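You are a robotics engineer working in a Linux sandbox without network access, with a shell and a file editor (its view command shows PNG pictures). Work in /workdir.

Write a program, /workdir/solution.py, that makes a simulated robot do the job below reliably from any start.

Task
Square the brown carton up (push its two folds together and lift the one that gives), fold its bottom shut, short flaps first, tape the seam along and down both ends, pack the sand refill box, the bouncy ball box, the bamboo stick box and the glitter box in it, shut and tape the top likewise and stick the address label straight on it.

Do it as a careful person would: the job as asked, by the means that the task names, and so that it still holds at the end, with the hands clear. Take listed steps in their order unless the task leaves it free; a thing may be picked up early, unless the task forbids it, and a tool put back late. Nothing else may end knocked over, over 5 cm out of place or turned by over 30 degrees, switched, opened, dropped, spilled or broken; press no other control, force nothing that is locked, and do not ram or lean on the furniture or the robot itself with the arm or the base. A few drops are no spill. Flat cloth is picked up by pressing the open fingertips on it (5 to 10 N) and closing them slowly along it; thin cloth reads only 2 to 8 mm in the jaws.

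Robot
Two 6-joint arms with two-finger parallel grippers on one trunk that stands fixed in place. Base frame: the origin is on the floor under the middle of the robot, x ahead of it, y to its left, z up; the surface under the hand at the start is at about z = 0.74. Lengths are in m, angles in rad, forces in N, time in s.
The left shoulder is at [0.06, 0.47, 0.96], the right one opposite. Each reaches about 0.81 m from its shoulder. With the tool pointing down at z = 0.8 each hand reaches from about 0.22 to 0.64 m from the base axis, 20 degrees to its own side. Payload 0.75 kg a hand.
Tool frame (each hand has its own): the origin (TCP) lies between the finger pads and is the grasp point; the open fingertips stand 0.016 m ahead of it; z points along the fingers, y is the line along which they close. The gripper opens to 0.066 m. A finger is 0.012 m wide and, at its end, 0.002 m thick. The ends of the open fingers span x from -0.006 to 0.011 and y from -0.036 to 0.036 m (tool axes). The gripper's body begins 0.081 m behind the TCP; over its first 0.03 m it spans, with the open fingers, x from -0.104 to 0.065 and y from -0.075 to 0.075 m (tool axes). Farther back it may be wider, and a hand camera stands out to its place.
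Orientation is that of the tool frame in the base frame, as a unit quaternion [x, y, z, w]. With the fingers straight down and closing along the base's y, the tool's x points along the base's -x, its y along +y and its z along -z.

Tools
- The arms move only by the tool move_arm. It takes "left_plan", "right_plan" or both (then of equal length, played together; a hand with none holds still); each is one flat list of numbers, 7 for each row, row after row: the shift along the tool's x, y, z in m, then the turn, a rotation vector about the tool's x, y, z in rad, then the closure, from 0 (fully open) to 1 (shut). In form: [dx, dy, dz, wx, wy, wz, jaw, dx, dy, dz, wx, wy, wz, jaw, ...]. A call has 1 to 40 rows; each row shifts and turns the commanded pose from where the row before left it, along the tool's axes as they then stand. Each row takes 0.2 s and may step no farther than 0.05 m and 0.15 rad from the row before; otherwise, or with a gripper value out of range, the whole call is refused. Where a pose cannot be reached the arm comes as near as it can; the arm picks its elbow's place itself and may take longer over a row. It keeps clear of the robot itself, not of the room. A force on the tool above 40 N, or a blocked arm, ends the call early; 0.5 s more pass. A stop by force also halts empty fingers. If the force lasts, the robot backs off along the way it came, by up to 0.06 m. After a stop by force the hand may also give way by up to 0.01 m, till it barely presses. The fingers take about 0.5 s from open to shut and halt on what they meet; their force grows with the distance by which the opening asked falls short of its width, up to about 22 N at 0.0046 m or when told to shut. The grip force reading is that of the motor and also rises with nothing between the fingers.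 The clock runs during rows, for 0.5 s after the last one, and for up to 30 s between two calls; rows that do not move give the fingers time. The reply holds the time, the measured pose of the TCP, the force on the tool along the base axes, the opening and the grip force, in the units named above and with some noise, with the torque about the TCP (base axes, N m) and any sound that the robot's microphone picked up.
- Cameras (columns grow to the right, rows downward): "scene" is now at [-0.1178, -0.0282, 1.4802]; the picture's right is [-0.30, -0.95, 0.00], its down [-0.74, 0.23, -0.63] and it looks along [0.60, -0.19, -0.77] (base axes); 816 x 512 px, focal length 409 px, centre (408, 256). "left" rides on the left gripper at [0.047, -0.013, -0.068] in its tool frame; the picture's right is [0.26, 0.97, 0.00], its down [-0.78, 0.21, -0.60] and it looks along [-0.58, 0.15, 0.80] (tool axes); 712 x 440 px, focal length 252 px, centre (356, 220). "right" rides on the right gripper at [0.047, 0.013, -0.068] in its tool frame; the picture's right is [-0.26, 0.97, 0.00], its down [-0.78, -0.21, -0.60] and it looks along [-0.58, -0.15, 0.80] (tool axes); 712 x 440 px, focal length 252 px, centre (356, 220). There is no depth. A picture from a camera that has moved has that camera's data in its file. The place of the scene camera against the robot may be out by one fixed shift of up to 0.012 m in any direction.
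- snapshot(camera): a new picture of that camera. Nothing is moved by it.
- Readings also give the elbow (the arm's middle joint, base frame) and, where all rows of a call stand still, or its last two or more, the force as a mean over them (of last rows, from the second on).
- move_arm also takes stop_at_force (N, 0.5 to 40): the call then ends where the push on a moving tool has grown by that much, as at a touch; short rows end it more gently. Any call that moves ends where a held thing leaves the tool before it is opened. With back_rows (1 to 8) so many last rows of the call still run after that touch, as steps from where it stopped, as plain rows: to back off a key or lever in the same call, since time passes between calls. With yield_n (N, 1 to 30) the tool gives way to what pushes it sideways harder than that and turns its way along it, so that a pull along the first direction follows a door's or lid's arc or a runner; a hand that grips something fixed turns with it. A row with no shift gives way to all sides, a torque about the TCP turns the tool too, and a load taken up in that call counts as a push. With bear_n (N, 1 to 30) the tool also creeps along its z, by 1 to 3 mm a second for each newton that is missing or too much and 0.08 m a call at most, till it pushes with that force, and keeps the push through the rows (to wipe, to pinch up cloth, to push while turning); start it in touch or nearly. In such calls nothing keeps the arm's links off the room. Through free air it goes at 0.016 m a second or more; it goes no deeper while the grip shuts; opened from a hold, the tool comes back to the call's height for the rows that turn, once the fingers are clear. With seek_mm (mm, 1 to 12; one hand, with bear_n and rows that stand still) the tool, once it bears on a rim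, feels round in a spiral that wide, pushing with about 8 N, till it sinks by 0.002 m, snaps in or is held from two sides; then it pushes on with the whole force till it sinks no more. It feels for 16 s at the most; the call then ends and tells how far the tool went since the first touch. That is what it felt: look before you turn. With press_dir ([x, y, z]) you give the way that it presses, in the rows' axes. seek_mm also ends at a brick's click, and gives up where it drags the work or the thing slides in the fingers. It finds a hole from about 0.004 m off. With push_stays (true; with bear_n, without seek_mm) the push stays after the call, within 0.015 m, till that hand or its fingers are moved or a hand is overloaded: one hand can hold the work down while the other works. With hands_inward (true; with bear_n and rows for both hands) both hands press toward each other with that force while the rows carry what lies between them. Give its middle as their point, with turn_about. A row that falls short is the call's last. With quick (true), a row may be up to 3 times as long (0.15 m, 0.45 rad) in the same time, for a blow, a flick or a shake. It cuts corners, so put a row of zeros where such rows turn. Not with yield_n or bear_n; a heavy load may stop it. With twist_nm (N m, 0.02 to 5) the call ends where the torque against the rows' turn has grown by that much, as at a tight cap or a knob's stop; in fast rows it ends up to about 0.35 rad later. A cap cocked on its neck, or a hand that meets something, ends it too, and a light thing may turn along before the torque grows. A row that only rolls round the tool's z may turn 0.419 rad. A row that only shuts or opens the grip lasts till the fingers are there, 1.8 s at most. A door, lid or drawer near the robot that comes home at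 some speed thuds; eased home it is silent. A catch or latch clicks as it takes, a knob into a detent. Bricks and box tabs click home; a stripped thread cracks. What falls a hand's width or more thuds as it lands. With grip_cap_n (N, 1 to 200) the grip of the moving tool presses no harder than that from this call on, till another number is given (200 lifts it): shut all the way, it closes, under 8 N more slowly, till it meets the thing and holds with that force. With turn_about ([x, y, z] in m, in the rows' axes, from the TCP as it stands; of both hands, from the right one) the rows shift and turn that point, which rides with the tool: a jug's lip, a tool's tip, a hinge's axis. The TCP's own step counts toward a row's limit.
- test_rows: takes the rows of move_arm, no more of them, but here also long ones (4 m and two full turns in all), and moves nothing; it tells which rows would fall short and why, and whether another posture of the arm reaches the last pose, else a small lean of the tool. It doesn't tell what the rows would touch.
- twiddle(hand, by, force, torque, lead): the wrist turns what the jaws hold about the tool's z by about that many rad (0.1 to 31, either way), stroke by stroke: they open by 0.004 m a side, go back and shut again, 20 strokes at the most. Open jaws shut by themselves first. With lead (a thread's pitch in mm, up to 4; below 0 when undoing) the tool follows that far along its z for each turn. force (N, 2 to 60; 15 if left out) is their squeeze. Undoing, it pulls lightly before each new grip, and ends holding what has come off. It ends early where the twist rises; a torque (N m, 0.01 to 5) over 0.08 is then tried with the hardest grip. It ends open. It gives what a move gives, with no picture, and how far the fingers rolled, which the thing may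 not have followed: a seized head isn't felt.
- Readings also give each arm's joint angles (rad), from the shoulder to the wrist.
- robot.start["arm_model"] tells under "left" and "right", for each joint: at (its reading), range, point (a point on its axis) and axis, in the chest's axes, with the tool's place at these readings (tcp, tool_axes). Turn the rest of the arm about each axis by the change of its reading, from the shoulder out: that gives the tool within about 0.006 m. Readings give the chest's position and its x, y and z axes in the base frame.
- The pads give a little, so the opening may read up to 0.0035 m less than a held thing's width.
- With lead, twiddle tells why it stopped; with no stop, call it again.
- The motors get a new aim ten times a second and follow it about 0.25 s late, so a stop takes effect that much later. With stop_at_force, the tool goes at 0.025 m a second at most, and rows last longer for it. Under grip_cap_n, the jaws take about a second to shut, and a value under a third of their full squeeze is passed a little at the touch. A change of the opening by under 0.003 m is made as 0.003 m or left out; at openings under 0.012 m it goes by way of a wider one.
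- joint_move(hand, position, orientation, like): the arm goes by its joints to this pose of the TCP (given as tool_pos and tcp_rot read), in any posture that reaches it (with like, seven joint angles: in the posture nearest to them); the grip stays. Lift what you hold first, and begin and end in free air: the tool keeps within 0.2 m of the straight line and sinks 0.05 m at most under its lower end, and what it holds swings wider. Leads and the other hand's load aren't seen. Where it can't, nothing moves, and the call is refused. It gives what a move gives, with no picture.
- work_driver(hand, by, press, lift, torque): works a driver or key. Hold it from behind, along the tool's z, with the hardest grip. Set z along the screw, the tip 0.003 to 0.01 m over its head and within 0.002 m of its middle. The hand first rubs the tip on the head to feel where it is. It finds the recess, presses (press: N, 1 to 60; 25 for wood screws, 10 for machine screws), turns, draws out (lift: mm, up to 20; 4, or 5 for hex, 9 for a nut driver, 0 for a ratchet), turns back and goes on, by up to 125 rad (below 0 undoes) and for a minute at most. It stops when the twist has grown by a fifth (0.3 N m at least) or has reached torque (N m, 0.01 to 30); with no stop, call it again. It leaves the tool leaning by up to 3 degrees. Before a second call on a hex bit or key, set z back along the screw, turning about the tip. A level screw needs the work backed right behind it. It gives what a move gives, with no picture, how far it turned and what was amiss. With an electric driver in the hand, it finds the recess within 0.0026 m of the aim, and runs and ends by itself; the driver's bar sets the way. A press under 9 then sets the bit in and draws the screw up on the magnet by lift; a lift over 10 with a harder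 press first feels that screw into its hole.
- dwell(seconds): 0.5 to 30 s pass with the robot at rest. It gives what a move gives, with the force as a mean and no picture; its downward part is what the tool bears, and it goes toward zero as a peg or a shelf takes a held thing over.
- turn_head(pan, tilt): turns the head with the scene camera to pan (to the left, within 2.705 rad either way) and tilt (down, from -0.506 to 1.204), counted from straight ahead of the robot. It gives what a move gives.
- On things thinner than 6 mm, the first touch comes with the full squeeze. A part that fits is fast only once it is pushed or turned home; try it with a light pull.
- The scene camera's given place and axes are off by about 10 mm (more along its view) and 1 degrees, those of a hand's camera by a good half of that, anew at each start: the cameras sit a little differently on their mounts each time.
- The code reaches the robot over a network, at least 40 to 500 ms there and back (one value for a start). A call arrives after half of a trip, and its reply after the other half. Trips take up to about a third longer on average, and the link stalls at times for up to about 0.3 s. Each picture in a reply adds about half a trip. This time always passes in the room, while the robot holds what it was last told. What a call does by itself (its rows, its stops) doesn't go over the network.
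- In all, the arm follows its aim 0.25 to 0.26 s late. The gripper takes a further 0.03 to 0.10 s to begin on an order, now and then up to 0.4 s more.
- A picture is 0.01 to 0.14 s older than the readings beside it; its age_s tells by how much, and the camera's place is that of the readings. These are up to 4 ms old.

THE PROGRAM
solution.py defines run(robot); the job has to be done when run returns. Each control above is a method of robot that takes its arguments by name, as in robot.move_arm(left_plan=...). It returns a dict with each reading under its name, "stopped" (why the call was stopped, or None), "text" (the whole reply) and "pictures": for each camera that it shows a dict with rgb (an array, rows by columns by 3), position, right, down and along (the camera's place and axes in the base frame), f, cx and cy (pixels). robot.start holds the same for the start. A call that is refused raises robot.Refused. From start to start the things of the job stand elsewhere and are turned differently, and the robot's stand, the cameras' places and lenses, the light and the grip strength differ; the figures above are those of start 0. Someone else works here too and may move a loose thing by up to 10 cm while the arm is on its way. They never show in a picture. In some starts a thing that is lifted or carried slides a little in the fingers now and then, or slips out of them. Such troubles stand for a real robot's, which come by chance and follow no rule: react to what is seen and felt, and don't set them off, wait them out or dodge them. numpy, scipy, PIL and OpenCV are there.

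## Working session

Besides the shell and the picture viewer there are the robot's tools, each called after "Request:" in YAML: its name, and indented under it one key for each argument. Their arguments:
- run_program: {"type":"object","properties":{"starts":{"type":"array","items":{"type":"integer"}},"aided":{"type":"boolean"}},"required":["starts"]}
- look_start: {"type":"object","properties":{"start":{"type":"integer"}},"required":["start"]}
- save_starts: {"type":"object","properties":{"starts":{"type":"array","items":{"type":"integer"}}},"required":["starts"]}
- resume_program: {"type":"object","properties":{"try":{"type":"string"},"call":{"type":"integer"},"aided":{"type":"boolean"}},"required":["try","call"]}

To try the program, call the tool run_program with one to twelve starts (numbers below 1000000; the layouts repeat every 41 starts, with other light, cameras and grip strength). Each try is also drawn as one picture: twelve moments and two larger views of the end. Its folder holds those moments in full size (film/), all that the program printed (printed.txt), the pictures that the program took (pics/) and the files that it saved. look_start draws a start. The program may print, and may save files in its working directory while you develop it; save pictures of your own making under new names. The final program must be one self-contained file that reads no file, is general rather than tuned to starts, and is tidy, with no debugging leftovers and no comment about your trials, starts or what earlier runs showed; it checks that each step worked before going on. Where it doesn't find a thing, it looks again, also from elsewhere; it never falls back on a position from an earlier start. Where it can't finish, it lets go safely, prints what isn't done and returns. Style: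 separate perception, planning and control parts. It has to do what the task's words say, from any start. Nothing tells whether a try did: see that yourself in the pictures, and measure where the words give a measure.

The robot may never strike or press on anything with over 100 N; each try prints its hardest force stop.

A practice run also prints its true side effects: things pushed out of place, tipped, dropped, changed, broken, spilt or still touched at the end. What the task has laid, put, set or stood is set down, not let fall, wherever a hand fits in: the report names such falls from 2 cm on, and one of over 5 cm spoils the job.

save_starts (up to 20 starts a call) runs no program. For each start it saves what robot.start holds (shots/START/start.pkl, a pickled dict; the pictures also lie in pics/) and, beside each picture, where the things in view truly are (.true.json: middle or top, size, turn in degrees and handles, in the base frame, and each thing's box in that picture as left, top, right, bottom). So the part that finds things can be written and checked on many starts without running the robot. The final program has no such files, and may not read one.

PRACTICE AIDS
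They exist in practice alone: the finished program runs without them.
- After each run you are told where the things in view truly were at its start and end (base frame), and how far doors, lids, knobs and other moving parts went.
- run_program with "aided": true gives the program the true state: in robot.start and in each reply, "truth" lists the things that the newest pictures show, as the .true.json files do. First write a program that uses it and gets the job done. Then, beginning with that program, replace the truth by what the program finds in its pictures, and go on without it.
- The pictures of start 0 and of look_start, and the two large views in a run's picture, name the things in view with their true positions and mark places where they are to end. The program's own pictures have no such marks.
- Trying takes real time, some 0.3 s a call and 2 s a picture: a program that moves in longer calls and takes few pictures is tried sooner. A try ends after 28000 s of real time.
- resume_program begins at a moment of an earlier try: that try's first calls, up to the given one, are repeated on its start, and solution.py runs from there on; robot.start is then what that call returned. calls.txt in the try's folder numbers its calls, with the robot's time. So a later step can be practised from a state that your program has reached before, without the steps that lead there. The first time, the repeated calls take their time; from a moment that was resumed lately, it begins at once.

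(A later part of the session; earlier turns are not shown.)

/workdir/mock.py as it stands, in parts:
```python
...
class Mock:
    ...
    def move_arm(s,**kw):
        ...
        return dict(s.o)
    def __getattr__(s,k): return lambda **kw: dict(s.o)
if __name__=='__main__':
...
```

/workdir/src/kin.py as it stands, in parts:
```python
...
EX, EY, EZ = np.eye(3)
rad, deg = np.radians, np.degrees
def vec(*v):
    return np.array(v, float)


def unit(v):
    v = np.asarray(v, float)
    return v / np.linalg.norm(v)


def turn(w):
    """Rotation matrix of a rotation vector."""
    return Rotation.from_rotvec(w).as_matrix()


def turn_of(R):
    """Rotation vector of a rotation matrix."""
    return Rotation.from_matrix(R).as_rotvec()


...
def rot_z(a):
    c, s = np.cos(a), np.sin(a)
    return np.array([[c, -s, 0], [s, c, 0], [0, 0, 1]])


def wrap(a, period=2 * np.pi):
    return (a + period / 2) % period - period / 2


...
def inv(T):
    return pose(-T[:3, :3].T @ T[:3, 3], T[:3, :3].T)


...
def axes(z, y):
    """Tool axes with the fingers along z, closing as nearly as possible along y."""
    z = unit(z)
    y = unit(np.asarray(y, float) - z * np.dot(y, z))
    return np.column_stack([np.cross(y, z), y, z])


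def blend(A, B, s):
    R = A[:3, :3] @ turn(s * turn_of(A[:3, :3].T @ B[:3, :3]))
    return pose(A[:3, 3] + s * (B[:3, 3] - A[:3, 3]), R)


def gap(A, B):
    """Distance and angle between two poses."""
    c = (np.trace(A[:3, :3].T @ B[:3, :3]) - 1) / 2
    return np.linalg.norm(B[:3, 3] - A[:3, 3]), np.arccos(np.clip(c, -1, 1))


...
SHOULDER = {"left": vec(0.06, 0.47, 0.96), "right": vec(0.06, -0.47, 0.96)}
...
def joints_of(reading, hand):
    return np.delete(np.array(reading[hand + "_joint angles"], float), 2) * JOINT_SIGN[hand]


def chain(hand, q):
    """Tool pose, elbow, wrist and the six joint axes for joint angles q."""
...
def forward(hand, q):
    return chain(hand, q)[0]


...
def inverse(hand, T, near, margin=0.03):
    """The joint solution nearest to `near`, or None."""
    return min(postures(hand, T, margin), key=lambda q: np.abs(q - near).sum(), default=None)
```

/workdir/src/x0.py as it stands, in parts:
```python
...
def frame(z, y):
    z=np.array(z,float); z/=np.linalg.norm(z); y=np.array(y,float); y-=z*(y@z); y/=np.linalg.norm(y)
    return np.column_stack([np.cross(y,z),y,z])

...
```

```bash
cd /workdir; cat > src/ctl.py <<'E'


# ----------------------------------------------------------------- control

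HANDS = ("left", "right")
ROW_SHIFT, ROW_TURN, ROWS_PER_CALL = 0.048, 0.145, 40
JAW_SPAN = 0.066
TIP = 0.016


class Trouble(Exception):
    """A step cannot be done as planned."""


def read_pose(reading, hand):
    return pose(reading[hand + "_tool_pos"], Rotation.from_quat(reading[hand + "_tcp_rot"]).as_matrix())


def steps(A, B, shift=0.03, angle=0.12):
    """Poses on the straight way from A to B, A left out."""
    d, a = gap(A, B)
    n = int(max(1, np.ceil(d / shift), np.ceil(a / angle)))
    return [blend(A, B, (i + 1) / n) for i in range(n)]


class Arm:
    """One arm: its calibration, and the lead that its commands need to make up for joint friction."""

    def __init__(self, hand, reading):
        self.hand = hand
        self.offset = np.zeros(6)
        self.command = read_pose(reading, hand)
        self.aim = joints_of(reading, hand)
        self.side = np.zeros(6)
        self.bias = np.zeros(6)
        self.jaw = 0.0 if reading[hand + "_opening"] > 0.06 else 1.0

    def lag(self, q, side):
        """Reading minus command of each joint when it has last moved to the given side."""
        T, elbow, wrist, _ = chain(self.hand, q)
        out = rot_z(q[0])[:, 0]
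        moment = 9.81 * out @ (0.775 * elbow + 1.125 * wrist + 0.07 * T[:3, 2] - 1.9 * SHOULDER[self.hand])
        rising = vec(-3.5, -18 + 1.2 * moment, -10, -1, 0, -4)
        falling = vec(2.5, 4.3 * moment - 1, 4.5, 7, 9, 3.5)
        return 0.0005 * ((1 + side) * rising + (1 - side) * falling) + self.bias

    def lead(self, q):
        """The pose to command so that the joints truly come to q."""
        self.side = np.clip(self.side + (q - self.aim) / 0.002, -1, 1)
        self.aim = q
        return forward(self.hand, q - self.offset - self.lag(q, self.side))


class Rig:
    """Both arms, moved by true poses in the base frame."""

    def __init__(self, robot):
        self.robot = robot
        self.reading = robot.start if "left_tool_pos" in robot.start else robot.dwell(seconds=0.5)
        self.arms = {h: Arm(h, self.reading) for h in HANDS}

    def joints(self, hand):
        return joints_of(self.reading, hand) + self.arms[hand].offset

    def pose(self, hand):
        """Where the tool truly is."""
        q = joints_of(self.reading, hand)
        return read_pose(self.reading, hand) @ inv(forward(hand, q)) @ forward(hand, self.joints(hand))

    def aim(self, hand):
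        """Where the tool was last sent."""
        return forward(hand, self.arms[hand].aim)

    def force(self, hand):
        return np.array(self.reading[hand + "_force"])

    def opening(self, hand):
        return self.reading[hand + "_opening"]

    def set_offset(self, hand, offset):
        arm = self.arms[hand]
        arm.aim, arm.offset = arm.aim + offset - arm.offset, np.array(offset)

    def solve(self, hand, poses, start=None):
        """Joint angles along a run of poses."""
        q, out = self.arms[hand].aim if start is None else start, []
        for T in poses:
            q = inverse(hand, T, q, margin=0.0)
            if q is None:
                raise Trouble(f"the {hand} hand cannot reach {np.round(T[:3, 3], 2)}")
            out.append(q)
        return out

    def line(self, hand, *poses, shift=0.03, angle=0.12):
        """Joint angles along straight lines through the poses."""
        ends = [self.aim(hand), *poses]
        return self.solve(hand, [T for A, B in zip(ends, ends[1:]) for T in steps(A, B, shift, angle)])

    def sweep(self, hand, *targets, start=None):
        """Joint angles along straight lines in joint space through the targets (poses or joint angles)."""
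        q, out = self.arms[hand].aim if start is None else start, []
        for target in targets:
            goal = target if np.ndim(target) == 1 else self.solve(hand, [target], q)[0]
            fine = [forward(hand, q + (goal - q) * s) for s in np.linspace(0, 1, 13)]
            widest = np.max([gap(A, B) for A, B in zip(fine, fine[1:])], axis=0) * 12
            n = int(np.ceil(max(widest[0] / 0.042, widest[1] / 0.135, np.abs(goal - q).max() / 0.2, 1)))
            out += [q + (goal - q) * (i + 1) / n for i in range(n)]
            q = goal
        return out

    def play(self, left=None, right=None, **options):
        """Run joint paths, both together. Returns why the run was stopped, or None."""
        paths = {h: list(p) for h, p in zip(HANDS, (left, right)) if p is not None}
        n = max(map(len, paths.values()))
        last, rows = {h: self.arms[h].command for h in paths}, []
        for i in range(n):
            goal = {h: self.arms[h].lead(p[min(i, len(p) - 1)]) for h, p in paths.items()}
            parts = max(len(steps(last[h], goal[h], ROW_SHIFT, ROW_TURN)) for h in paths)
            rows += [{h: blend(last[h], goal[h], (k + 1) / parts) for h in paths} for k in range(parts)]
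            last = goal
        for i in range(0, len(rows), ROWS_PER_CALL):
            stopped = self._call(rows[i:i + ROWS_PER_CALL], options)
            if stopped:
                return stopped
        return None

    def _call(self, rows, options):
        plans, began = {}, {h: self.arms[h].command for h in rows[0]}
        for hand in began:
            arm, plan = self.arms[hand], []
            for row in rows:
                step = inv(arm.command) @ row[hand]
                plan += [*step[:3, 3], *turn_of(step[:3, :3]), arm.jaw]
                arm.command = row[hand]
            plans[hand + "_plan"] = [float(v) for v in plan]
        self.reading = self.robot.move_arm(**plans, **options)
        stopped = self.reading["stopped"]
        if stopped:
            for hand in began:
                self._resume(hand, [began[hand]] + [row[hand] for row in rows], "row's line" in stopped)
        return stopped

    def _resume(self, hand, way, on_the_way):
        """Take up the command where a stop has left it."""
        arm, at = self.arms[hand], read_pose(self.reading, hand)
        arm.command = at
        if on_the_way:
            fine = [blend(A, B, s) for A, B in zip(way, way[1:]) for s in np.linspace(0, 1, 11)]
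            arm.command = min(fine, key=lambda T: np.dot(gap(T, at), (1, 0.05)))
        arm.aim, arm.side = self.joints(hand), np.zeros(6)

    def go(self, left=None, right=None, shift=0.03, angle=0.12, **options):
        """Move in straight lines; both hands arrive together."""
        goals = {h: T for h, T in zip(HANDS, (left, right)) if T is not None}
        n = max(len(steps(self.aim(h), T, shift, angle)) for h, T in goals.items())
        paths = {h: self.solve(h, [blend(self.aim(h), T, (i + 1) / n) for i in range(n)]) for h, T in goals.items()}
        return self.play(**paths, **options)

    def swing(self, left=None, right=None):
        return self.play(**{h: self.sweep(h, T) for h, T in zip(HANDS, (left, right)) if T is not None})

    def settle(self, *hands, within=0.0015, tries=2):
        """In free air, bring the hands onto their aims and learn what the joints lag."""
        for _ in range(tries):
            paths = {}
            for hand in hands:
                arm, q = self.arms[hand], self.joints(hand)
                if np.dot(gap(self.pose(hand), self.aim(hand)), (1, 0.05)) > within:
                    miss = arm.aim - q
                    arm.bias = np.clip(arm.bias - 0.7 * miss * (np.abs(arm.side) > 0.9), -0.012, 0.012)
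                    arm.side = np.where(np.abs(miss) > 0.0015, np.sign(miss), arm.side)
                    paths[hand] = [arm.aim]
            if not paths:
                return
            self.play(**paths)

    def grip(self, left=None, right=None, **options):
        """Set the fingers' opening in m and wait for them."""
        paths = {}
        for hand, width in zip(HANDS, (left, right)):
            if width is not None:
                self.set_jaw(hand, width)
                paths[hand] = [self.arms[hand].aim] * 2
        return self.play(**paths, **options)

    def set_jaw(self, hand, width):
        """Set the fingers' opening in m for the next move."""
        self.arms[hand].jaw = float(np.clip(1 - width / JAW_SPAN, 0, 1))


def tip_at(p, R):
    """Tool pose that has the fingertips at p."""
    return pose(np.asarray(p, float) - TIP * R[:, 2], R)
E
cat > src/xlib.py <<'E'
import time, json, pickle, signal, os, threading
np.set_printoptions(precision=3, suppress=True, linewidth=200)
WATCH=500
def watchdog(seconds):
    def bark(*a): raise SystemError('watchdog')
    signal.signal(signal.SIGALRM,bark); signal.alarm(int(seconds))
    t=threading.Timer(seconds+30,lambda:os._exit(3)); t.daemon=True; t.start()
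OFF12={'left':vec(16,-1,-12,-50,15,25)/1000,'right':vec(-14,0,-7,31,20,4)/1000}
def down(yaw): return rot_z(yaw)@axes(-EZ,EY)
SH={'brown carton':'C','left':'L','right':'R','front':'F','back':'B',' bottom flap':'b',' top flap':'t',' wall':'w',' ':''}
def short(n):
    for k,v in SH.items(): n=n.replace(k,v)
    return n
class X(Rig):
    def __init__(s,robot,off=OFF12):
        watchdog(WATCH); Rig.__init__(s,robot); s.v=True; s.truth=robot.start.get('truth'); s.n=0
        for h in HANDS: s.set_offset(h,off[h])
        s.seen={t['name']:t for t in s.truth or []}
    def load(s,f,k=None):
        D=pickle.load(open('/workdir/runs/'+f+'/arms.pkl','rb')); t=s.reading['t']
        k=min(D,key=lambda x:abs(x-t)); print('resume at',t,k); s.arms=pickle.loads(D[k])
    saved={}
    def _call(s,rows,options):
        r=Rig._call(s,rows,options); s.saved[s.reading['t']]=pickle.dumps({h:dict(a.__dict__) for h,a in s.arms.items()})
        pickle.dump(s.saved,open('arms.pkl','wb'))
        if s.v or r:
            out='t%.1f'%s.reading['t']
            for h in rows[0]:
                T=s.pose(h); out+=' %s %s e%s F%s op%.0f'%(h[0],np.round(T[:3,3]*1000).astype(int),np.round((T[:3,3]-s.aim(h)[:3,3])*1000).astype(int),np.round(s.force(h)).astype(int),s.opening(h)*1000)
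            print(' '.join(out.split()),(r or '')[:110],*[f'{k}:{v}' for k,v in s.reading.items() if not k.startswith(('left','right','chest','head','t','pic','stopped'))])
        return r
    def load(s,f):
        D=pickle.load(open('/workdir/runs/'+f+'/arms.pkl','rb')); t=s.reading['t']
        k=min(D,key=lambda x:abs(x-t+0.2)); print('resume at',t,k); s.saved.update({x:v for x,v in D.items() if x<=k})
        for h,d in pickle.loads(D[k]).items(): s.arms[h].__dict__.update(d)
    def snap(s,c='scene'):
        o=s.robot.snapshot(camera=c); s.truth=o.get('truth')
        s.seen.update({t['name']:t for t in s.truth or []}); return o['pictures'][c]
    def thing(s,n): return s.seen.get(n)
    def state(s,c='scene',also=()):
        s.snap(c); out='  > '
        for t in sorted(s.truth or [],key=lambda t:t['name']):
            n=t['name']
            if 'now' in t: out+='%s%.0f '%(short(n)[1:],t['now'])
            elif n=='brown carton' or any(k in n for k in also): out+='%s%s y%s t%s '%(short(n),t.get('centre'),t.get('yaw'),t.get('tilt'))
        print(out)
def movebox(a,name,to,yaw2,h='left'):
    t=a.thing(name); c=np.array(t['centre']); yaw=wrap(rad(t['yaw']+90),np.pi)
    u=unit((c-SHOULDER[h])*[1,1,0]); R=turn(np.cross(u,EZ)*rad(18))@down(yaw); a.set_jaw(h,1)
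    a.swing(**{h:pose(c+[0,0,0.12],R)}); a.go(**{h:pose(c+[0,0,0.045],R)}); a.settle(h)
    a.go(**{h:pose(c+[0,0,0.005],R)}); a.grip(**{h:0}); z=c[2]+0.005; R2=rot_z(yaw2-yaw)@R
    a.play(**{h:a.line(h,pose(c+[0,0,0.08],R),pose([*to,z+0.08],R2),pose([*to,z+0.002],R2))})
    a.grip(**{h:1}); a.go(**{h:pose([*to,z+0.12],R2)})
E
cat > bx.sh <<'E'
#!/bin/bash
# build an experiment: bx.sh src/x1.py
cat src/kin.py src/ctl.py src/xlib.py "$@" > solution.py && python3 -c "import solution"
E
cat > src/x1.py <<'E'
def run(robot):
    a=X(robot); Z=0.74
    robot.turn_head(pan=-0.1,tilt=0.95); a.v=False
    movebox(a,'bamboo stick box',(0.285,0.09),0)
    movebox(a,'glitter box',(0.52,0.21),0)
    a.v=True
    x=0.448; yl=0.012
    RL=axes([0,-np.sin(rad(45)),-np.cos(rad(45))],[1,0,0]); 
    RR=axes([0,np.sin(rad(15)),-np.cos(rad(15))],[-1,0,0])
    a.set_jaw('left',0.05);a.set_jaw('right',0.05)
    a.swing(left=tip_at([x,yl+0.018,0.86],RL),right=tip_at([x,-0.345,0.86],RR))
    a.go(left=tip_at([x,yl+0.018,0.76],RL),right=tip_at([x,-0.345,0.76],RR)); a.settle('left','right')
    a.go(left=tip_at([x,yl+0.018,0.740],RL),right=tip_at([x,-0.345,0.743],RR),shift=0.005)
    a.state()
    for y in (-0.33,-0.315,-0.305):
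        a.go(right=tip_at([x,y,0.743],RR),shift=0.004)
    a.state();a.snap('right')
    yh=-0.19+0.015
    for th in (8,15,25,35,45,60,75,90):
        th=rad(th); a.go(right=tip_at([x,yh-0.13*np.cos(th),0.738+0.135*np.sin(th)],RR),shift=0.005)
        a.state()
E
./bx.sh src/x1.py; timeout 100 python3 mock.py 12
```

```text
mock t 49 calls 34
```

Request:
run_program:
  starts: [12]
  aided: true

```text
start 12: the program ran to its end; ended at 56 s after 45 calls; force stops 2, the hardest at 40 N; side effects: order carton right is still touched; order carton left is still touched; picture: runs/010_start12/film.png
truly, at the start (base frame, m): brown carton middle [0.448, -0.09, 0.742], turned -90.0 degrees; sand refill box middle [0.334, 0.169, 0.758], turned -137.0 degrees; brown carton inside top [0.403, -0.09, 0.813], turned -90.0 degrees; bouncy ball box middle [0.451, 0.213, 0.757], turned 78.0 degrees; bamboo stick box middle [0.372, 0.082, 0.755], turned -92.0 degrees; glitter box middle [0.512, 0.047, 0.756], turned 73.0 degrees; address label middle [0.608, 0.13, 0.815], turned -90.0 degrees; brown carton back wall middle [0.448, -0.23, 0.751], turned to 178.0 degrees (shut 90.0, open 0.0); brown carton back bottom flap middle [0.362, -0.23, 0.751], turned to 0.0 degrees (shut 90.0, open 0.0); brown carton back top flap middle [0.534, -0.23, 0.751], turned to 0.0 degrees (shut 90.0, open 0.0); brown carton front bottom flap middle [0.362, -0.09, 0.742], turned to 0.0 degrees (shut 90.0, open 0.0); brown carton left wall middle [0.448, -0.06, 0.748], turned to 2.0 degrees (shut 90.0, open 0.0); brown carton left bottom flap middle [0.366, -0.06, 0.748], turned to 0.0 degrees (shut 90.0, open 0.0); brown carton front top flap middle [0.534,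 -0.09, 0.742], turned to 0.0 degrees (shut 90.0, open 0.0); brown carton left top flap middle [0.53, -0.06, 0.748], turned to 0.0 degrees (shut 90.0, open 0.0); red tape gun middle [0.472, -0.453, 0.769], turned 5.0 degrees
truly, at the end (base frame, m): brown carton middle [0.467, -0.048, 0.777], turned -86.0 degrees; sand refill box middle [0.334, 0.169, 0.758], turned -137.0 degrees; brown carton inside top [0.421, -0.026, 0.844], turned -86.0 degrees; bouncy ball box middle [0.446, 0.213, 0.757], turned 80.0 degrees; bamboo stick box middle [0.284, 0.091, 0.755], turned -90.0 degrees; glitter box middle [0.526, 0.206, 0.756], turned 87.0 degrees; address label middle [0.608, 0.13, 0.815], turned -90.0 degrees; brown carton left wall middle [0.465, -0.018, 0.773], turned to 2.0 degrees (shut 90.0, open 0.0); brown carton right wall middle [0.477, -0.206, 0.841], turned to 2.0 degrees (shut 90.0, open 0.0); brown carton left top flap middle [0.547, -0.013, 0.772], turned to 0.0 degrees (shut 90.0, open 0.0); brown carton back wall middle [0.475, -0.176, 0.836], turned to 178.0 degrees (shut 90.0, open 0.0); brown carton left bottom flap middle [0.383, -0.024, 0.773], turned to 0.0 degrees (shut 90.0, open 0.0); brown carton right bottom flap middle [0.395, -0.211, 0.841], turned to -0.0 degrees (shut 90.0, open 0.0); brown carton front top flap middle [0.553, -0.043, 0.777], turned to 0.0 degrees (shut 90.0, open 0.0); brown carton front bottom flap middle [0.381, -0.054, 0.777], turned to 0.0 degrees (shut 90.0, open 0.0); brown carton back top flap middle [0.561, -0.17, 0.836], turned to 0.0 degrees (shut 90.0, open 0.0)
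truly, parts that move: brown carton back wall turns from 90 (shut) to 0 (open) degrees: 178 at the start, 178 to 178 on the way, 178 at the end; brown carton back bottom flap turns from 90 (shut) to 0 (open) degrees: 0 at the start, 0 to 0 on the way, 0 at the end; brown carton back top flap turns from 90 (shut) to 0 (open) degrees: 0 at the start, 0 to 0 on the way, 0 at the end; brown carton front bottom flap turns from 90 (shut) to 0 (open) degrees: 0 at the start, 0 to 0 on the way, 0 at the end; brown carton left wall turns from 90 (shut) to 0 (open) degrees: 2 at the start, 2 to 2 on the way, 2 at the end; brown carton left bottom flap turns from 90 (shut) to 0 (open) degrees: 0 at the start, 0 to 0 on the way, 0 at the end; brown carton front top flap turns from 90 (shut) to 0 (open) degrees: 0 at the start, 0 to 0 on the way, 0 at the end; brown carton left top flap turns from 90 (shut) to 0 (open) degrees: 0 at the start, 0 to 0 on the way, 0 at the end
t31.6 l [442 42 869] e[-6 0 -2] F[-6 6 4] op50 r [ 450 -346 880] e[2 3 4] F[10 2 -1] op50 
t33.0 l [443 39 769] e[-5 -2 -2] F[-8 7 6] op50 r [ 448 -348 780] e[0 1 4] F[4 1 5] op50 
t33.8 l [449 44 768] e[ 1 2 -4] F[-10 6 5] op50 r [ 447 -348 774] e[-1 2 -1] F[3 1 4] op50 
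t34.6 l [449 44 768] e[ 1 3 -3] F[-10 6 6] op50 r [ 447 -350 774] e[-1 -1 -2] F[-10 -2 2] op50 
t36.2 l [455 42 761] e[ 7 1 10] F[-14 14 19] op51 r [ 448 -350 759] e[ 0 -1 1] F[-11 -2 10] op50 
  > C[0.448, -0.09, 0.742] y-90.0 t0 Bb0 Bt0 Bw178 Fb0 Ft0 Lb0 Lt0 Lw2 
t37.7 r [ 451 -342 759] e[ 3 -8 1] F[-7 -5 3] op50 
t39.1 r [ 453 -333 759] e[ 5 -14 0] F[-11 -15 16] op51 
t40.3 r [ 454 -322 759] e[ 6 -13 1] F[ -8 -15 14] op50 
  > C[0.45, -0.074, 0.742] y-90.0 t0 Bb0 Bt0 Bw178 Fb0 Ft0 Lb0 Lt0 Lw2 
t41.8 r [ 450 -314 767] e[ 2 -7 -5] F[-1 -5 -8] op50 
  > C[0.45, -0.068, 0.744] y-91.0 t1 Bb0 Bt0 Bw178 Lb0 Lt0 Lw2 Rb-0 Rt-0 Rw2 
t43.4 r [ 449 -314 783] e[ 1 -9 -5] F[-2 -8 -7] op50 
  > C[0.45, -0.068, 0.749] y-91.0 t4 Bt0 Bw178 Ft0 Lb0 Lt0 Lw2 Rb-0 Rt-0 Rw2 
t45.1 r [ 451 -311 806] e[ 3 -14 -5] F[ -2 -11 -6] op50 
  > C[0.45, -0.068, 0.755] y-90.0 t8 Bt0 Bw178 Ft0 Lb0 Lt0 Lw2 Rb-0 Rt-0 Rw2 
t46.8 r [ 453 -307 826] e[ 5 -21 -4] F[ -2 -19 -4] op50 
  > C[0.451, -0.067, 0.762] y-90.0 t12 Bt0 Bw178 Ft0 Lb0 Lt0 Lw2 Rb-0 Rt-0 Rw2 
t48.6 r [ 458 -301 847] e[ 10 -30 -2] F[ -3 -24 -2] op50 
  > C[0.452, -0.065, 0.767] y-89.0 t15 Bt0 Bw178 Ft0 Lb0 Lt0 Lw2 Rb-0 Rt-0 Rw2 
t50.7 r [ 470 -293 872] e[ 22 -49 1] F[ 0 -33 0] op50 
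  > C[0.457, -0.061, 0.775] y-87.0 t19 Bt0 Bw178 Ft0 Lb0 Lt0 Lw2 Rb-0 Rt-0 Rw2 
t52.1 r [ 472 -292 873] e[1 0 0] F[2 1 0] op50 stopped in row 4 (right hand): the force on the tool passed its limit at 40 N (the readings are from after the stops so far:1, the hardest at 40 N
  > C[0.459, -0.059, 0.775] y-87.0 t20 Bt0 Bw178 Ft0 Lb0 Lt0 Lw2 Rb-0 Rt-0 Rw2 
t55.8 r [ 482 -279 881] e[0 0 0] F[-1 0 1] op50 stopped in row 15 (right hand): the force on the tool passed its limit at 40 N (the readings are from after th stops so far:2, the hardest at 40 N
  > C[0.467, -0.048, 0.777] y-86.0 t21 Bw178 Fb0 Ft0 Lb0 Lt0 Lw2 Rb-0 Rt-0 Rw2
```

```bash
cd /workdir; ls runs/010_start12/pics/*right.png; python3 -c "
from PIL import Image
import numpy as np,glob
def c(f,b,s): 
    i=Image.open(f).crop(b); a=np.array(i).astype(float)/255; i=Image.fromarray((a**0.55*255).astype('uint8')); return i.resize((int(i.width*s),int(i.height*s)),Image.BICUBIC)
M=Image.new('RGB',(1500,1000))
M.paste(c('runs/007_start12/pics/039_left.png',(130,110,600,270),3.1),(0,0))
M.paste(c(sorted(glob.glob('runs/010_start12/pics/*right.png'))[-1],(130,70,600,230),3.1),(0,500))
M.save('v/a.png')
"; cat runs/010_start12/calls.txt | sed -n 18,32p | tr '\n' ';'
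```

```text
runs/010_start12/pics/000_right.png
runs/010_start12/pics/034_right.png
18 28.4 s move_arm;19 31.6 s move_arm;20 33.0 s move_arm;21 33.8 s move_arm;22 34.6 s move_arm;23 36.2 s move_arm;24 36.3 s snapshot;25 37.7 s move_arm;26 39.1 s move_arm;27 40.3 s move_arm;28 40.4 s snapshot;29 40.6 s snapshot;30 41.8 s move_arm;31 41.9 s snapshot;32 43.4 s move_arm;
```

View /workdir/v/a.png

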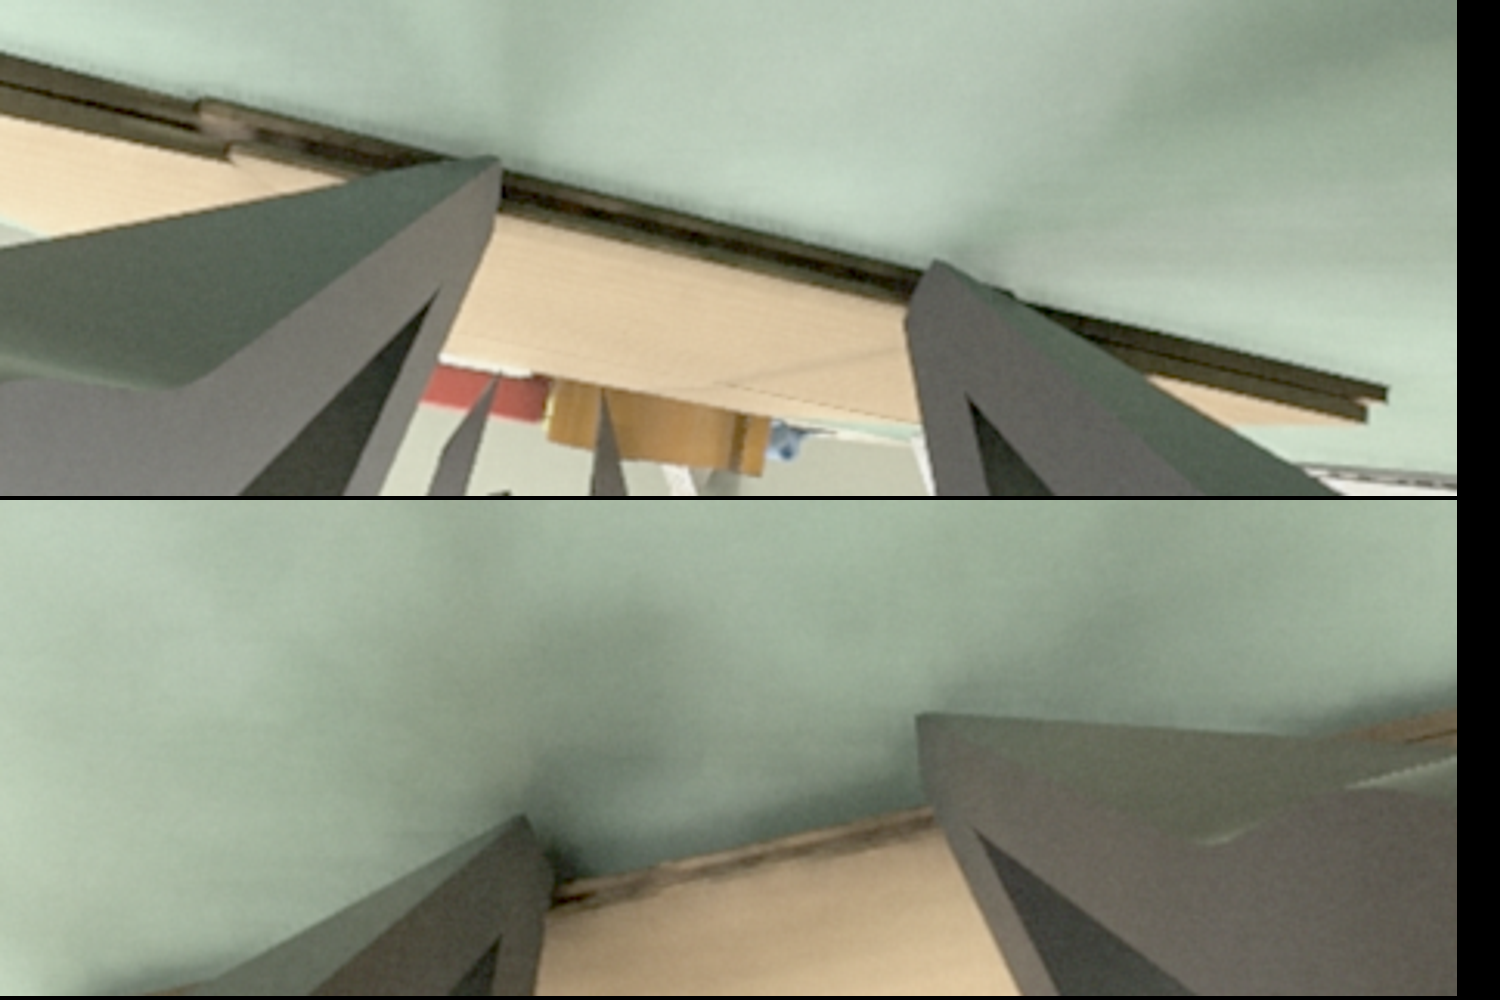

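```bash
cd /workdir; cat > src/x1b.py <<'E'
def run(robot):
    a=X(robot); a.load('010_start12'); x=0.448; yl=0.012
    RL=axes([0,-np.sin(rad(40)),-np.cos(rad(40))],[0,1,0]); 
    a.set_jaw('left',0.0);a.set_jaw('right',0.04)
    def RR(t): return axes([0,np.sin(rad(t)),-np.cos(rad(t))],[-1,0,0])
    a.swing(left=tip_at([x,yl+0.012,0.86],RL),right=tip_at([x,-0.345,0.86],RR(0)))
    a.go(left=tip_at([x,yl+0.012,0.76],RL),right=tip_at([x,-0.345,0.76],RR(0))); a.settle('left','right')
    a.go(left=tip_at([x,yl+0.012,0.738],RL),shift=0.005)
    yf=-0.33+0.01
    for t,z in ((0,0.745),(20,0.748),(10,0.745)):
        print('variant',t,z)
        a.go(right=tip_at([x,yf-0.025,0.76],RR(t)));a.go(right=tip_at([x,yf-0.02,z],RR(t)),shift=0.005); a.settle('right')
        for dy,dz in ((0.0,0),(0.015,0.002),(0.028,0.008),(0.034,0.018)):
            a.go(right=tip_at([x,yf+dy,z+dz],RR(t)),shift=0.005); a.state()
        w=a.thing('brown carton back wall')['now']
        a.snap('left');a.snap('right')
        if w<176: return
        a.go(right=tip_at([x,yf+0.005,z],RR(t)),shift=0.005)
        a.go(right=tip_at([x,yf-0.02,z+0.005],RR(t)),shift=0.005)
E
./bx.sh src/x1b.py; sed -i "s/    def __getattr__/    def snapshot(s,camera): return dict(s.o,truth=s.start['truth'])\n    def __getattr__/" mock.py; sed -i "s/    def load(s,f):/    def load(s,f):\n        if not hasattr(type(s.robot),'__module__') or type(s.robot).__name__=='Mock': s.reading['t']=getattr(s.robot,'t0',28.4)/" src/xlib.py; ./bx.sh src/x1b.py; timeout 100 python3 mock.py 12
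```

```text
mock t 0 calls 0
Traceback (most recent call last):
  File "/workdir/mock.py", line 38, in <module>
    with contextlib.redirect_stdout(b): S.run(m)
                                        ~~~~~^^^
  File "/workdir/solution.py", line 388, in run
    a=X(robot); a.load('010_start12'); x=0.448; yl=0.012
                ~~~~~~^^^^^^^^^^^^^^^
  File "/workdir/solution.py", line 367, in load
    k=min(D,key=lambda x:abs(x-t+0.2)); print('resume at',t,k); s.saved.update({x:v for x,v in D.items() if x<=k})
  File "/workdir/solution.py", line 367, in <lambda>
    k=min(D,key=lambda x:abs(x-t+0.2)); print('resume at',t,k); s.saved.update({x:v for x,v in D.items() if x<=k})
                             ~^~
TypeError: unsupported operand type(s) for -: 'float' and 'function'
```

Request:
resume_program:
  try: "010_start12"
  call: 18
  aided: true

```text
start 12: the program ran to its end; ended at 76 s after 50 calls; force stops 0; side effects: order carton is still touched; picture: runs/011_start12/film.png
truly, at the start (base frame, m): brown carton middle [0.448, -0.09, 0.742], turned -90.0 degrees; sand refill box middle [0.334, 0.169, 0.758], turned -137.0 degrees; brown carton inside top [0.403, -0.09, 0.813], turned -90.0 degrees; bouncy ball box middle [0.451, 0.213, 0.757], turned 78.0 degrees; bamboo stick box middle [0.372, 0.082, 0.755], turned -92.0 degrees; glitter box middle [0.512, 0.047, 0.756], turned 73.0 degrees; address label middle [0.608, 0.13, 0.815], turned -90.0 degrees; brown carton back wall middle [0.448, -0.23, 0.751], turned to 178.0 degrees (shut 90.0, open 0.0); brown carton back bottom flap middle [0.362, -0.23, 0.751], turned to 0.0 degrees (shut 90.0, open 0.0); brown carton back top flap middle [0.534, -0.23, 0.751],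 turned to 0.0 degrees (shut 90.0, open 0.0); brown carton front bottom flap middle [0.362, -0.09, 0.742], turned to 0.0 degrees (shut 90.0, open 0.0); brown carton left wall middle [0.448, -0.06, 0.748], turned to 2.0 degrees (shut 90.0, open 0.0); brown carton left bottom flap middle [0.366, -0.06, 0.748], turned to 0.0 degrees (shut 90.0, open 0.0); brown carton front top flap middle [0.534, -0.09, 0.742], turned to 0.0 degrees (shut 90.0, open 0.0); brown carton left top flap middle [0.53, -0.06, 0.748], turned to 0.0 degrees (shut 90.0, open 0.0); red tape gun middle [0.472, -0.453, 0.769], turned 5.0 degrees
truly, at the end (base frame, m): brown carton middle [0.459, -0.067, 0.743], turned -90.0 degrees; sand refill box middle [0.334, 0.169, 0.758], turned -137.0 degrees; brown carton inside top [0.414, -0.068, 0.815], turned -90.0 degrees; bouncy ball box middle [0.446, 0.213, 0.757], turned 80.0 degrees; bamboo stick box middle [0.284, 0.091, 0.755], turned -90.0 degrees; glitter box middle [0.526, 0.206, 0.756], turned 87.0 degrees; address label middle [0.608, 0.13, 0.815], turned -90.0 degrees; brown carton left wall middle [0.459, -0.037, 0.75], turned to 2.0 degrees (shut 90.0, open 0.0); brown carton right wall middle [0.458, -0.237, 0.743], turned to 2.0 degrees (shut 90.0, open 0.0); brown carton left top flap middle [0.541, -0.037, 0.75], turned to 0.0 degrees (shut 90.0, open 0.0); red tape gun middle [0.472, -0.453, 0.769], turned 5.0 degrees; brown carton left bottom flap middle [0.377, -0.036, 0.75], turned to 0.0 degrees (shut 90.0, open 0.0); brown carton back wall middle [0.459, -0.207, 0.75], turned to 178.0 degrees (shut 90.0, open 0.0); brown carton front top flap middle [0.545, -0.067, 0.743], turned to 0.2 degrees (shut 90.0, open 0.0); brown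 carton front bottom flap middle [0.373, -0.066, 0.743], turned to 0.0 degrees (shut 90.0, open 0.0); brown carton back bottom flap middle [0.372, -0.206, 0.75], turned to 0.0 degrees (shut 90.0, open 0.0)
truly, parts that move: brown carton back wall turns from 90 (shut) to 0 (open) degrees: 178 at the start, 178 to 178 on the way, 178 at the end; brown carton back bottom flap turns from 90 (shut) to 0 (open) degrees: 0 at the start, 0 to 0 on the way, 0 at the end; brown carton back top flap turns from 90 (shut) to 0 (open) degrees: 0 at the start, 0 to 0 on the way, 0 at the end; brown carton front bottom flap turns from 90 (shut) to 0 (open) degrees: 0 at the start, 0 to 0 on the way, 0 at the end; brown carton left wall turns from 90 (shut) to 0 (open) degrees: 2 at the start, 2 to 2 on the way, 2 at the end; brown carton left bottom flap turns from 90 (shut) to 0 (open) degrees: 0 at the start, 0 to 0 on the way, 0 at the end; brown carton front top flap turns from 90 (shut) to 0 (open) degrees: 0 at the start, 0 to 0.2 on the way, 0.2 at the end; brown carton left top flap turns from 90 (shut) to 0 (open) degrees: 0 at the start, 0 to 0 on the way, 0 at the end
e[ 1 2 -4] F[-10 7 5] op0 r [ 447 -345 776] e[-1 0 0] F[-12 -3 1] op40 
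t36.3 l [453 34 756] e[5 0 6] F[-12 11 14] op0 
variant 0 0.745
t37.1 r [ 448 -345 776] e[0 0 0] F[-8 -2 2] op40 
t38.5 r [ 449 -339 760] e[ 1 1 -1] F[-7 -3 5] op40 
t39.3 r [ 448 -341 761] e[ 0 -1 0] F[-1 0 -8] op40 
t40.9 r [ 447 -322 759] e[-1 -2 -2] F[-10 -5 2] op40 
  > C[0.448, -0.077, 0.743] y-90.0 t1 Bb0 Bt0 Bw178 Fb-0 Ft-0 Lb0 Lt0 Lw2 
t42.4 r [ 449 -319 759] e[ 1 -14 -4] F[-12 -16 4] op40 
  > C[0.448, -0.073, 0.744] y-90.0 t1 Bb0 Bt0 Bw178 Fb-0 Ft0 Lb0 Lt0 Lw2 
t43.8 r [ 451 -314 763] e[ 3 -22 -6] F[ -8 -19 -1] op40 
  > C[0.453, -0.069, 0.745] y-91.0 t0 Bb0 Bt0 Bw178 Fb-0 Ft0 Lb0 Lt0 Lw2 
t45.1 r [ 451 -313 773] e[ 3 -27 -6] F[ -2 -20 -7] op40 
  > C[0.453, -0.069, 0.748] y-91.0 t1 Bb0 Bt0 Bw178 Fb-0 Ft0 Lb0 Lt0 Lw2 
t47.5 r [ 447 -316 761] e[-1 -1 0] F[4 1 4] op40 
t49.3 r [ 448 -340 767] e[0 0 1] F[11 5 -5] op40 
variant 20 0.748
t50.5 r [ 446 -350 775] e[-2 0 0] F[10 2 -7] op40 
t51.7 r [ 445 -346 762] e[-3 0 -1] F[-9 -2 5] op40 
t52.5 r [ 448 -345 762] e[ 0 0 -1] F[-6 -2 4] op40 
t53.3 r [ 447 -346 763] e[-1 0 0] F[-4 0 -8] op40 
t54.7 r [ 446 -325 763] e[-2 0 0] F[-9 -3 4] op40 
  > C[0.452, -0.07, 0.743] y-91.0 t1 Bw178 Ft0 Lb0 Lt0 Lw2 Rb0 Rt0 Rw2 
t56.3 r [ 448 -318 763] e[ 0 -7 -2] F[-9 -8 3] op40 
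  > C[0.453, -0.07, 0.743] y-91.0 t1 Bw178 Ft0 Lb0 Lt0 Lw2 Rb0 Rt0 Rw2 
t57.6 r [ 450 -316 766] e[ 2 -19 -5] F[ -4 -18 -7] op40 
  > C[0.454, -0.069, 0.744] y-91.0 t0 Bb0 Bw178 Ft0 Lb0 Lt0 Lw2 Rb0 Rt0 Rw2 
t59.0 r [ 453 -314 775] e[ 5 -22 -6] F[ -4 -20 -7] op40 
  > C[0.457, -0.066, 0.747] y-91.0 t1 Bb0 Bw178 Ft0 Lb0 Lt0 Lw2 Rb0 Rt0 Rw2 
t61.4 r [ 448 -319 763] e[0 1 0] F[4 1 4] op40 
t63.2 r [ 447 -345 767] e[-1 1 -1] F[10 3 -7] op40 
variant 10 0.745
t64.2 r [ 447 -349 775] e[-1 -1 0] F[-3 0 -7] op40 
t65.6 r [ 448 -343 761] e[0 0 0] F[-10 -3 4] op40 
t67.2 r [ 449 -323 761] e[ 1 -1 0] F[-11 -4 1] op40 
  > C[0.458, -0.067, 0.743] y-90.0 t1 Bw178 Ft0 Lb0 Lt0 Lw2 Rb-0 Rt0 Rw2 
t68.7 r [ 447 -313 762] e[-1 -5 -1] F[-11 -8 3] op40 
  > C[0.458, -0.067, 0.743] y-90.0 t1 Bb0 Bw178 Ft0 Lb0 Lt0 Lw2 Rb-0 Rt0 Rw2 
t70.1 r [ 449 -312 765] e[ 1 -17 -3] F[ -1 -14 -8] op40 
  > C[0.459, -0.067, 0.744] y-90.0 t0 Bb0 Bw178 Ft0 Lb0 Lt0 Lw2 Rb-0 Rt0 Rw2 
t71.4 r [ 451 -311 774] e[ 3 -23 -5] F[ -4 -18 -7] op40 
  > C[0.459, -0.066, 0.747] y-90.0 t1 Bb0 Bw178 Ft0 Lb0 Lt0 Lw2 Rb-0 Rt0 Rw2 
t73.8 r [ 448 -317 760] e[ 0 1 -1] F[4 1 4] op40 
t75.6 r [ 447 -342 767] e[-1 1 1] F[10 3 -6] op40
```

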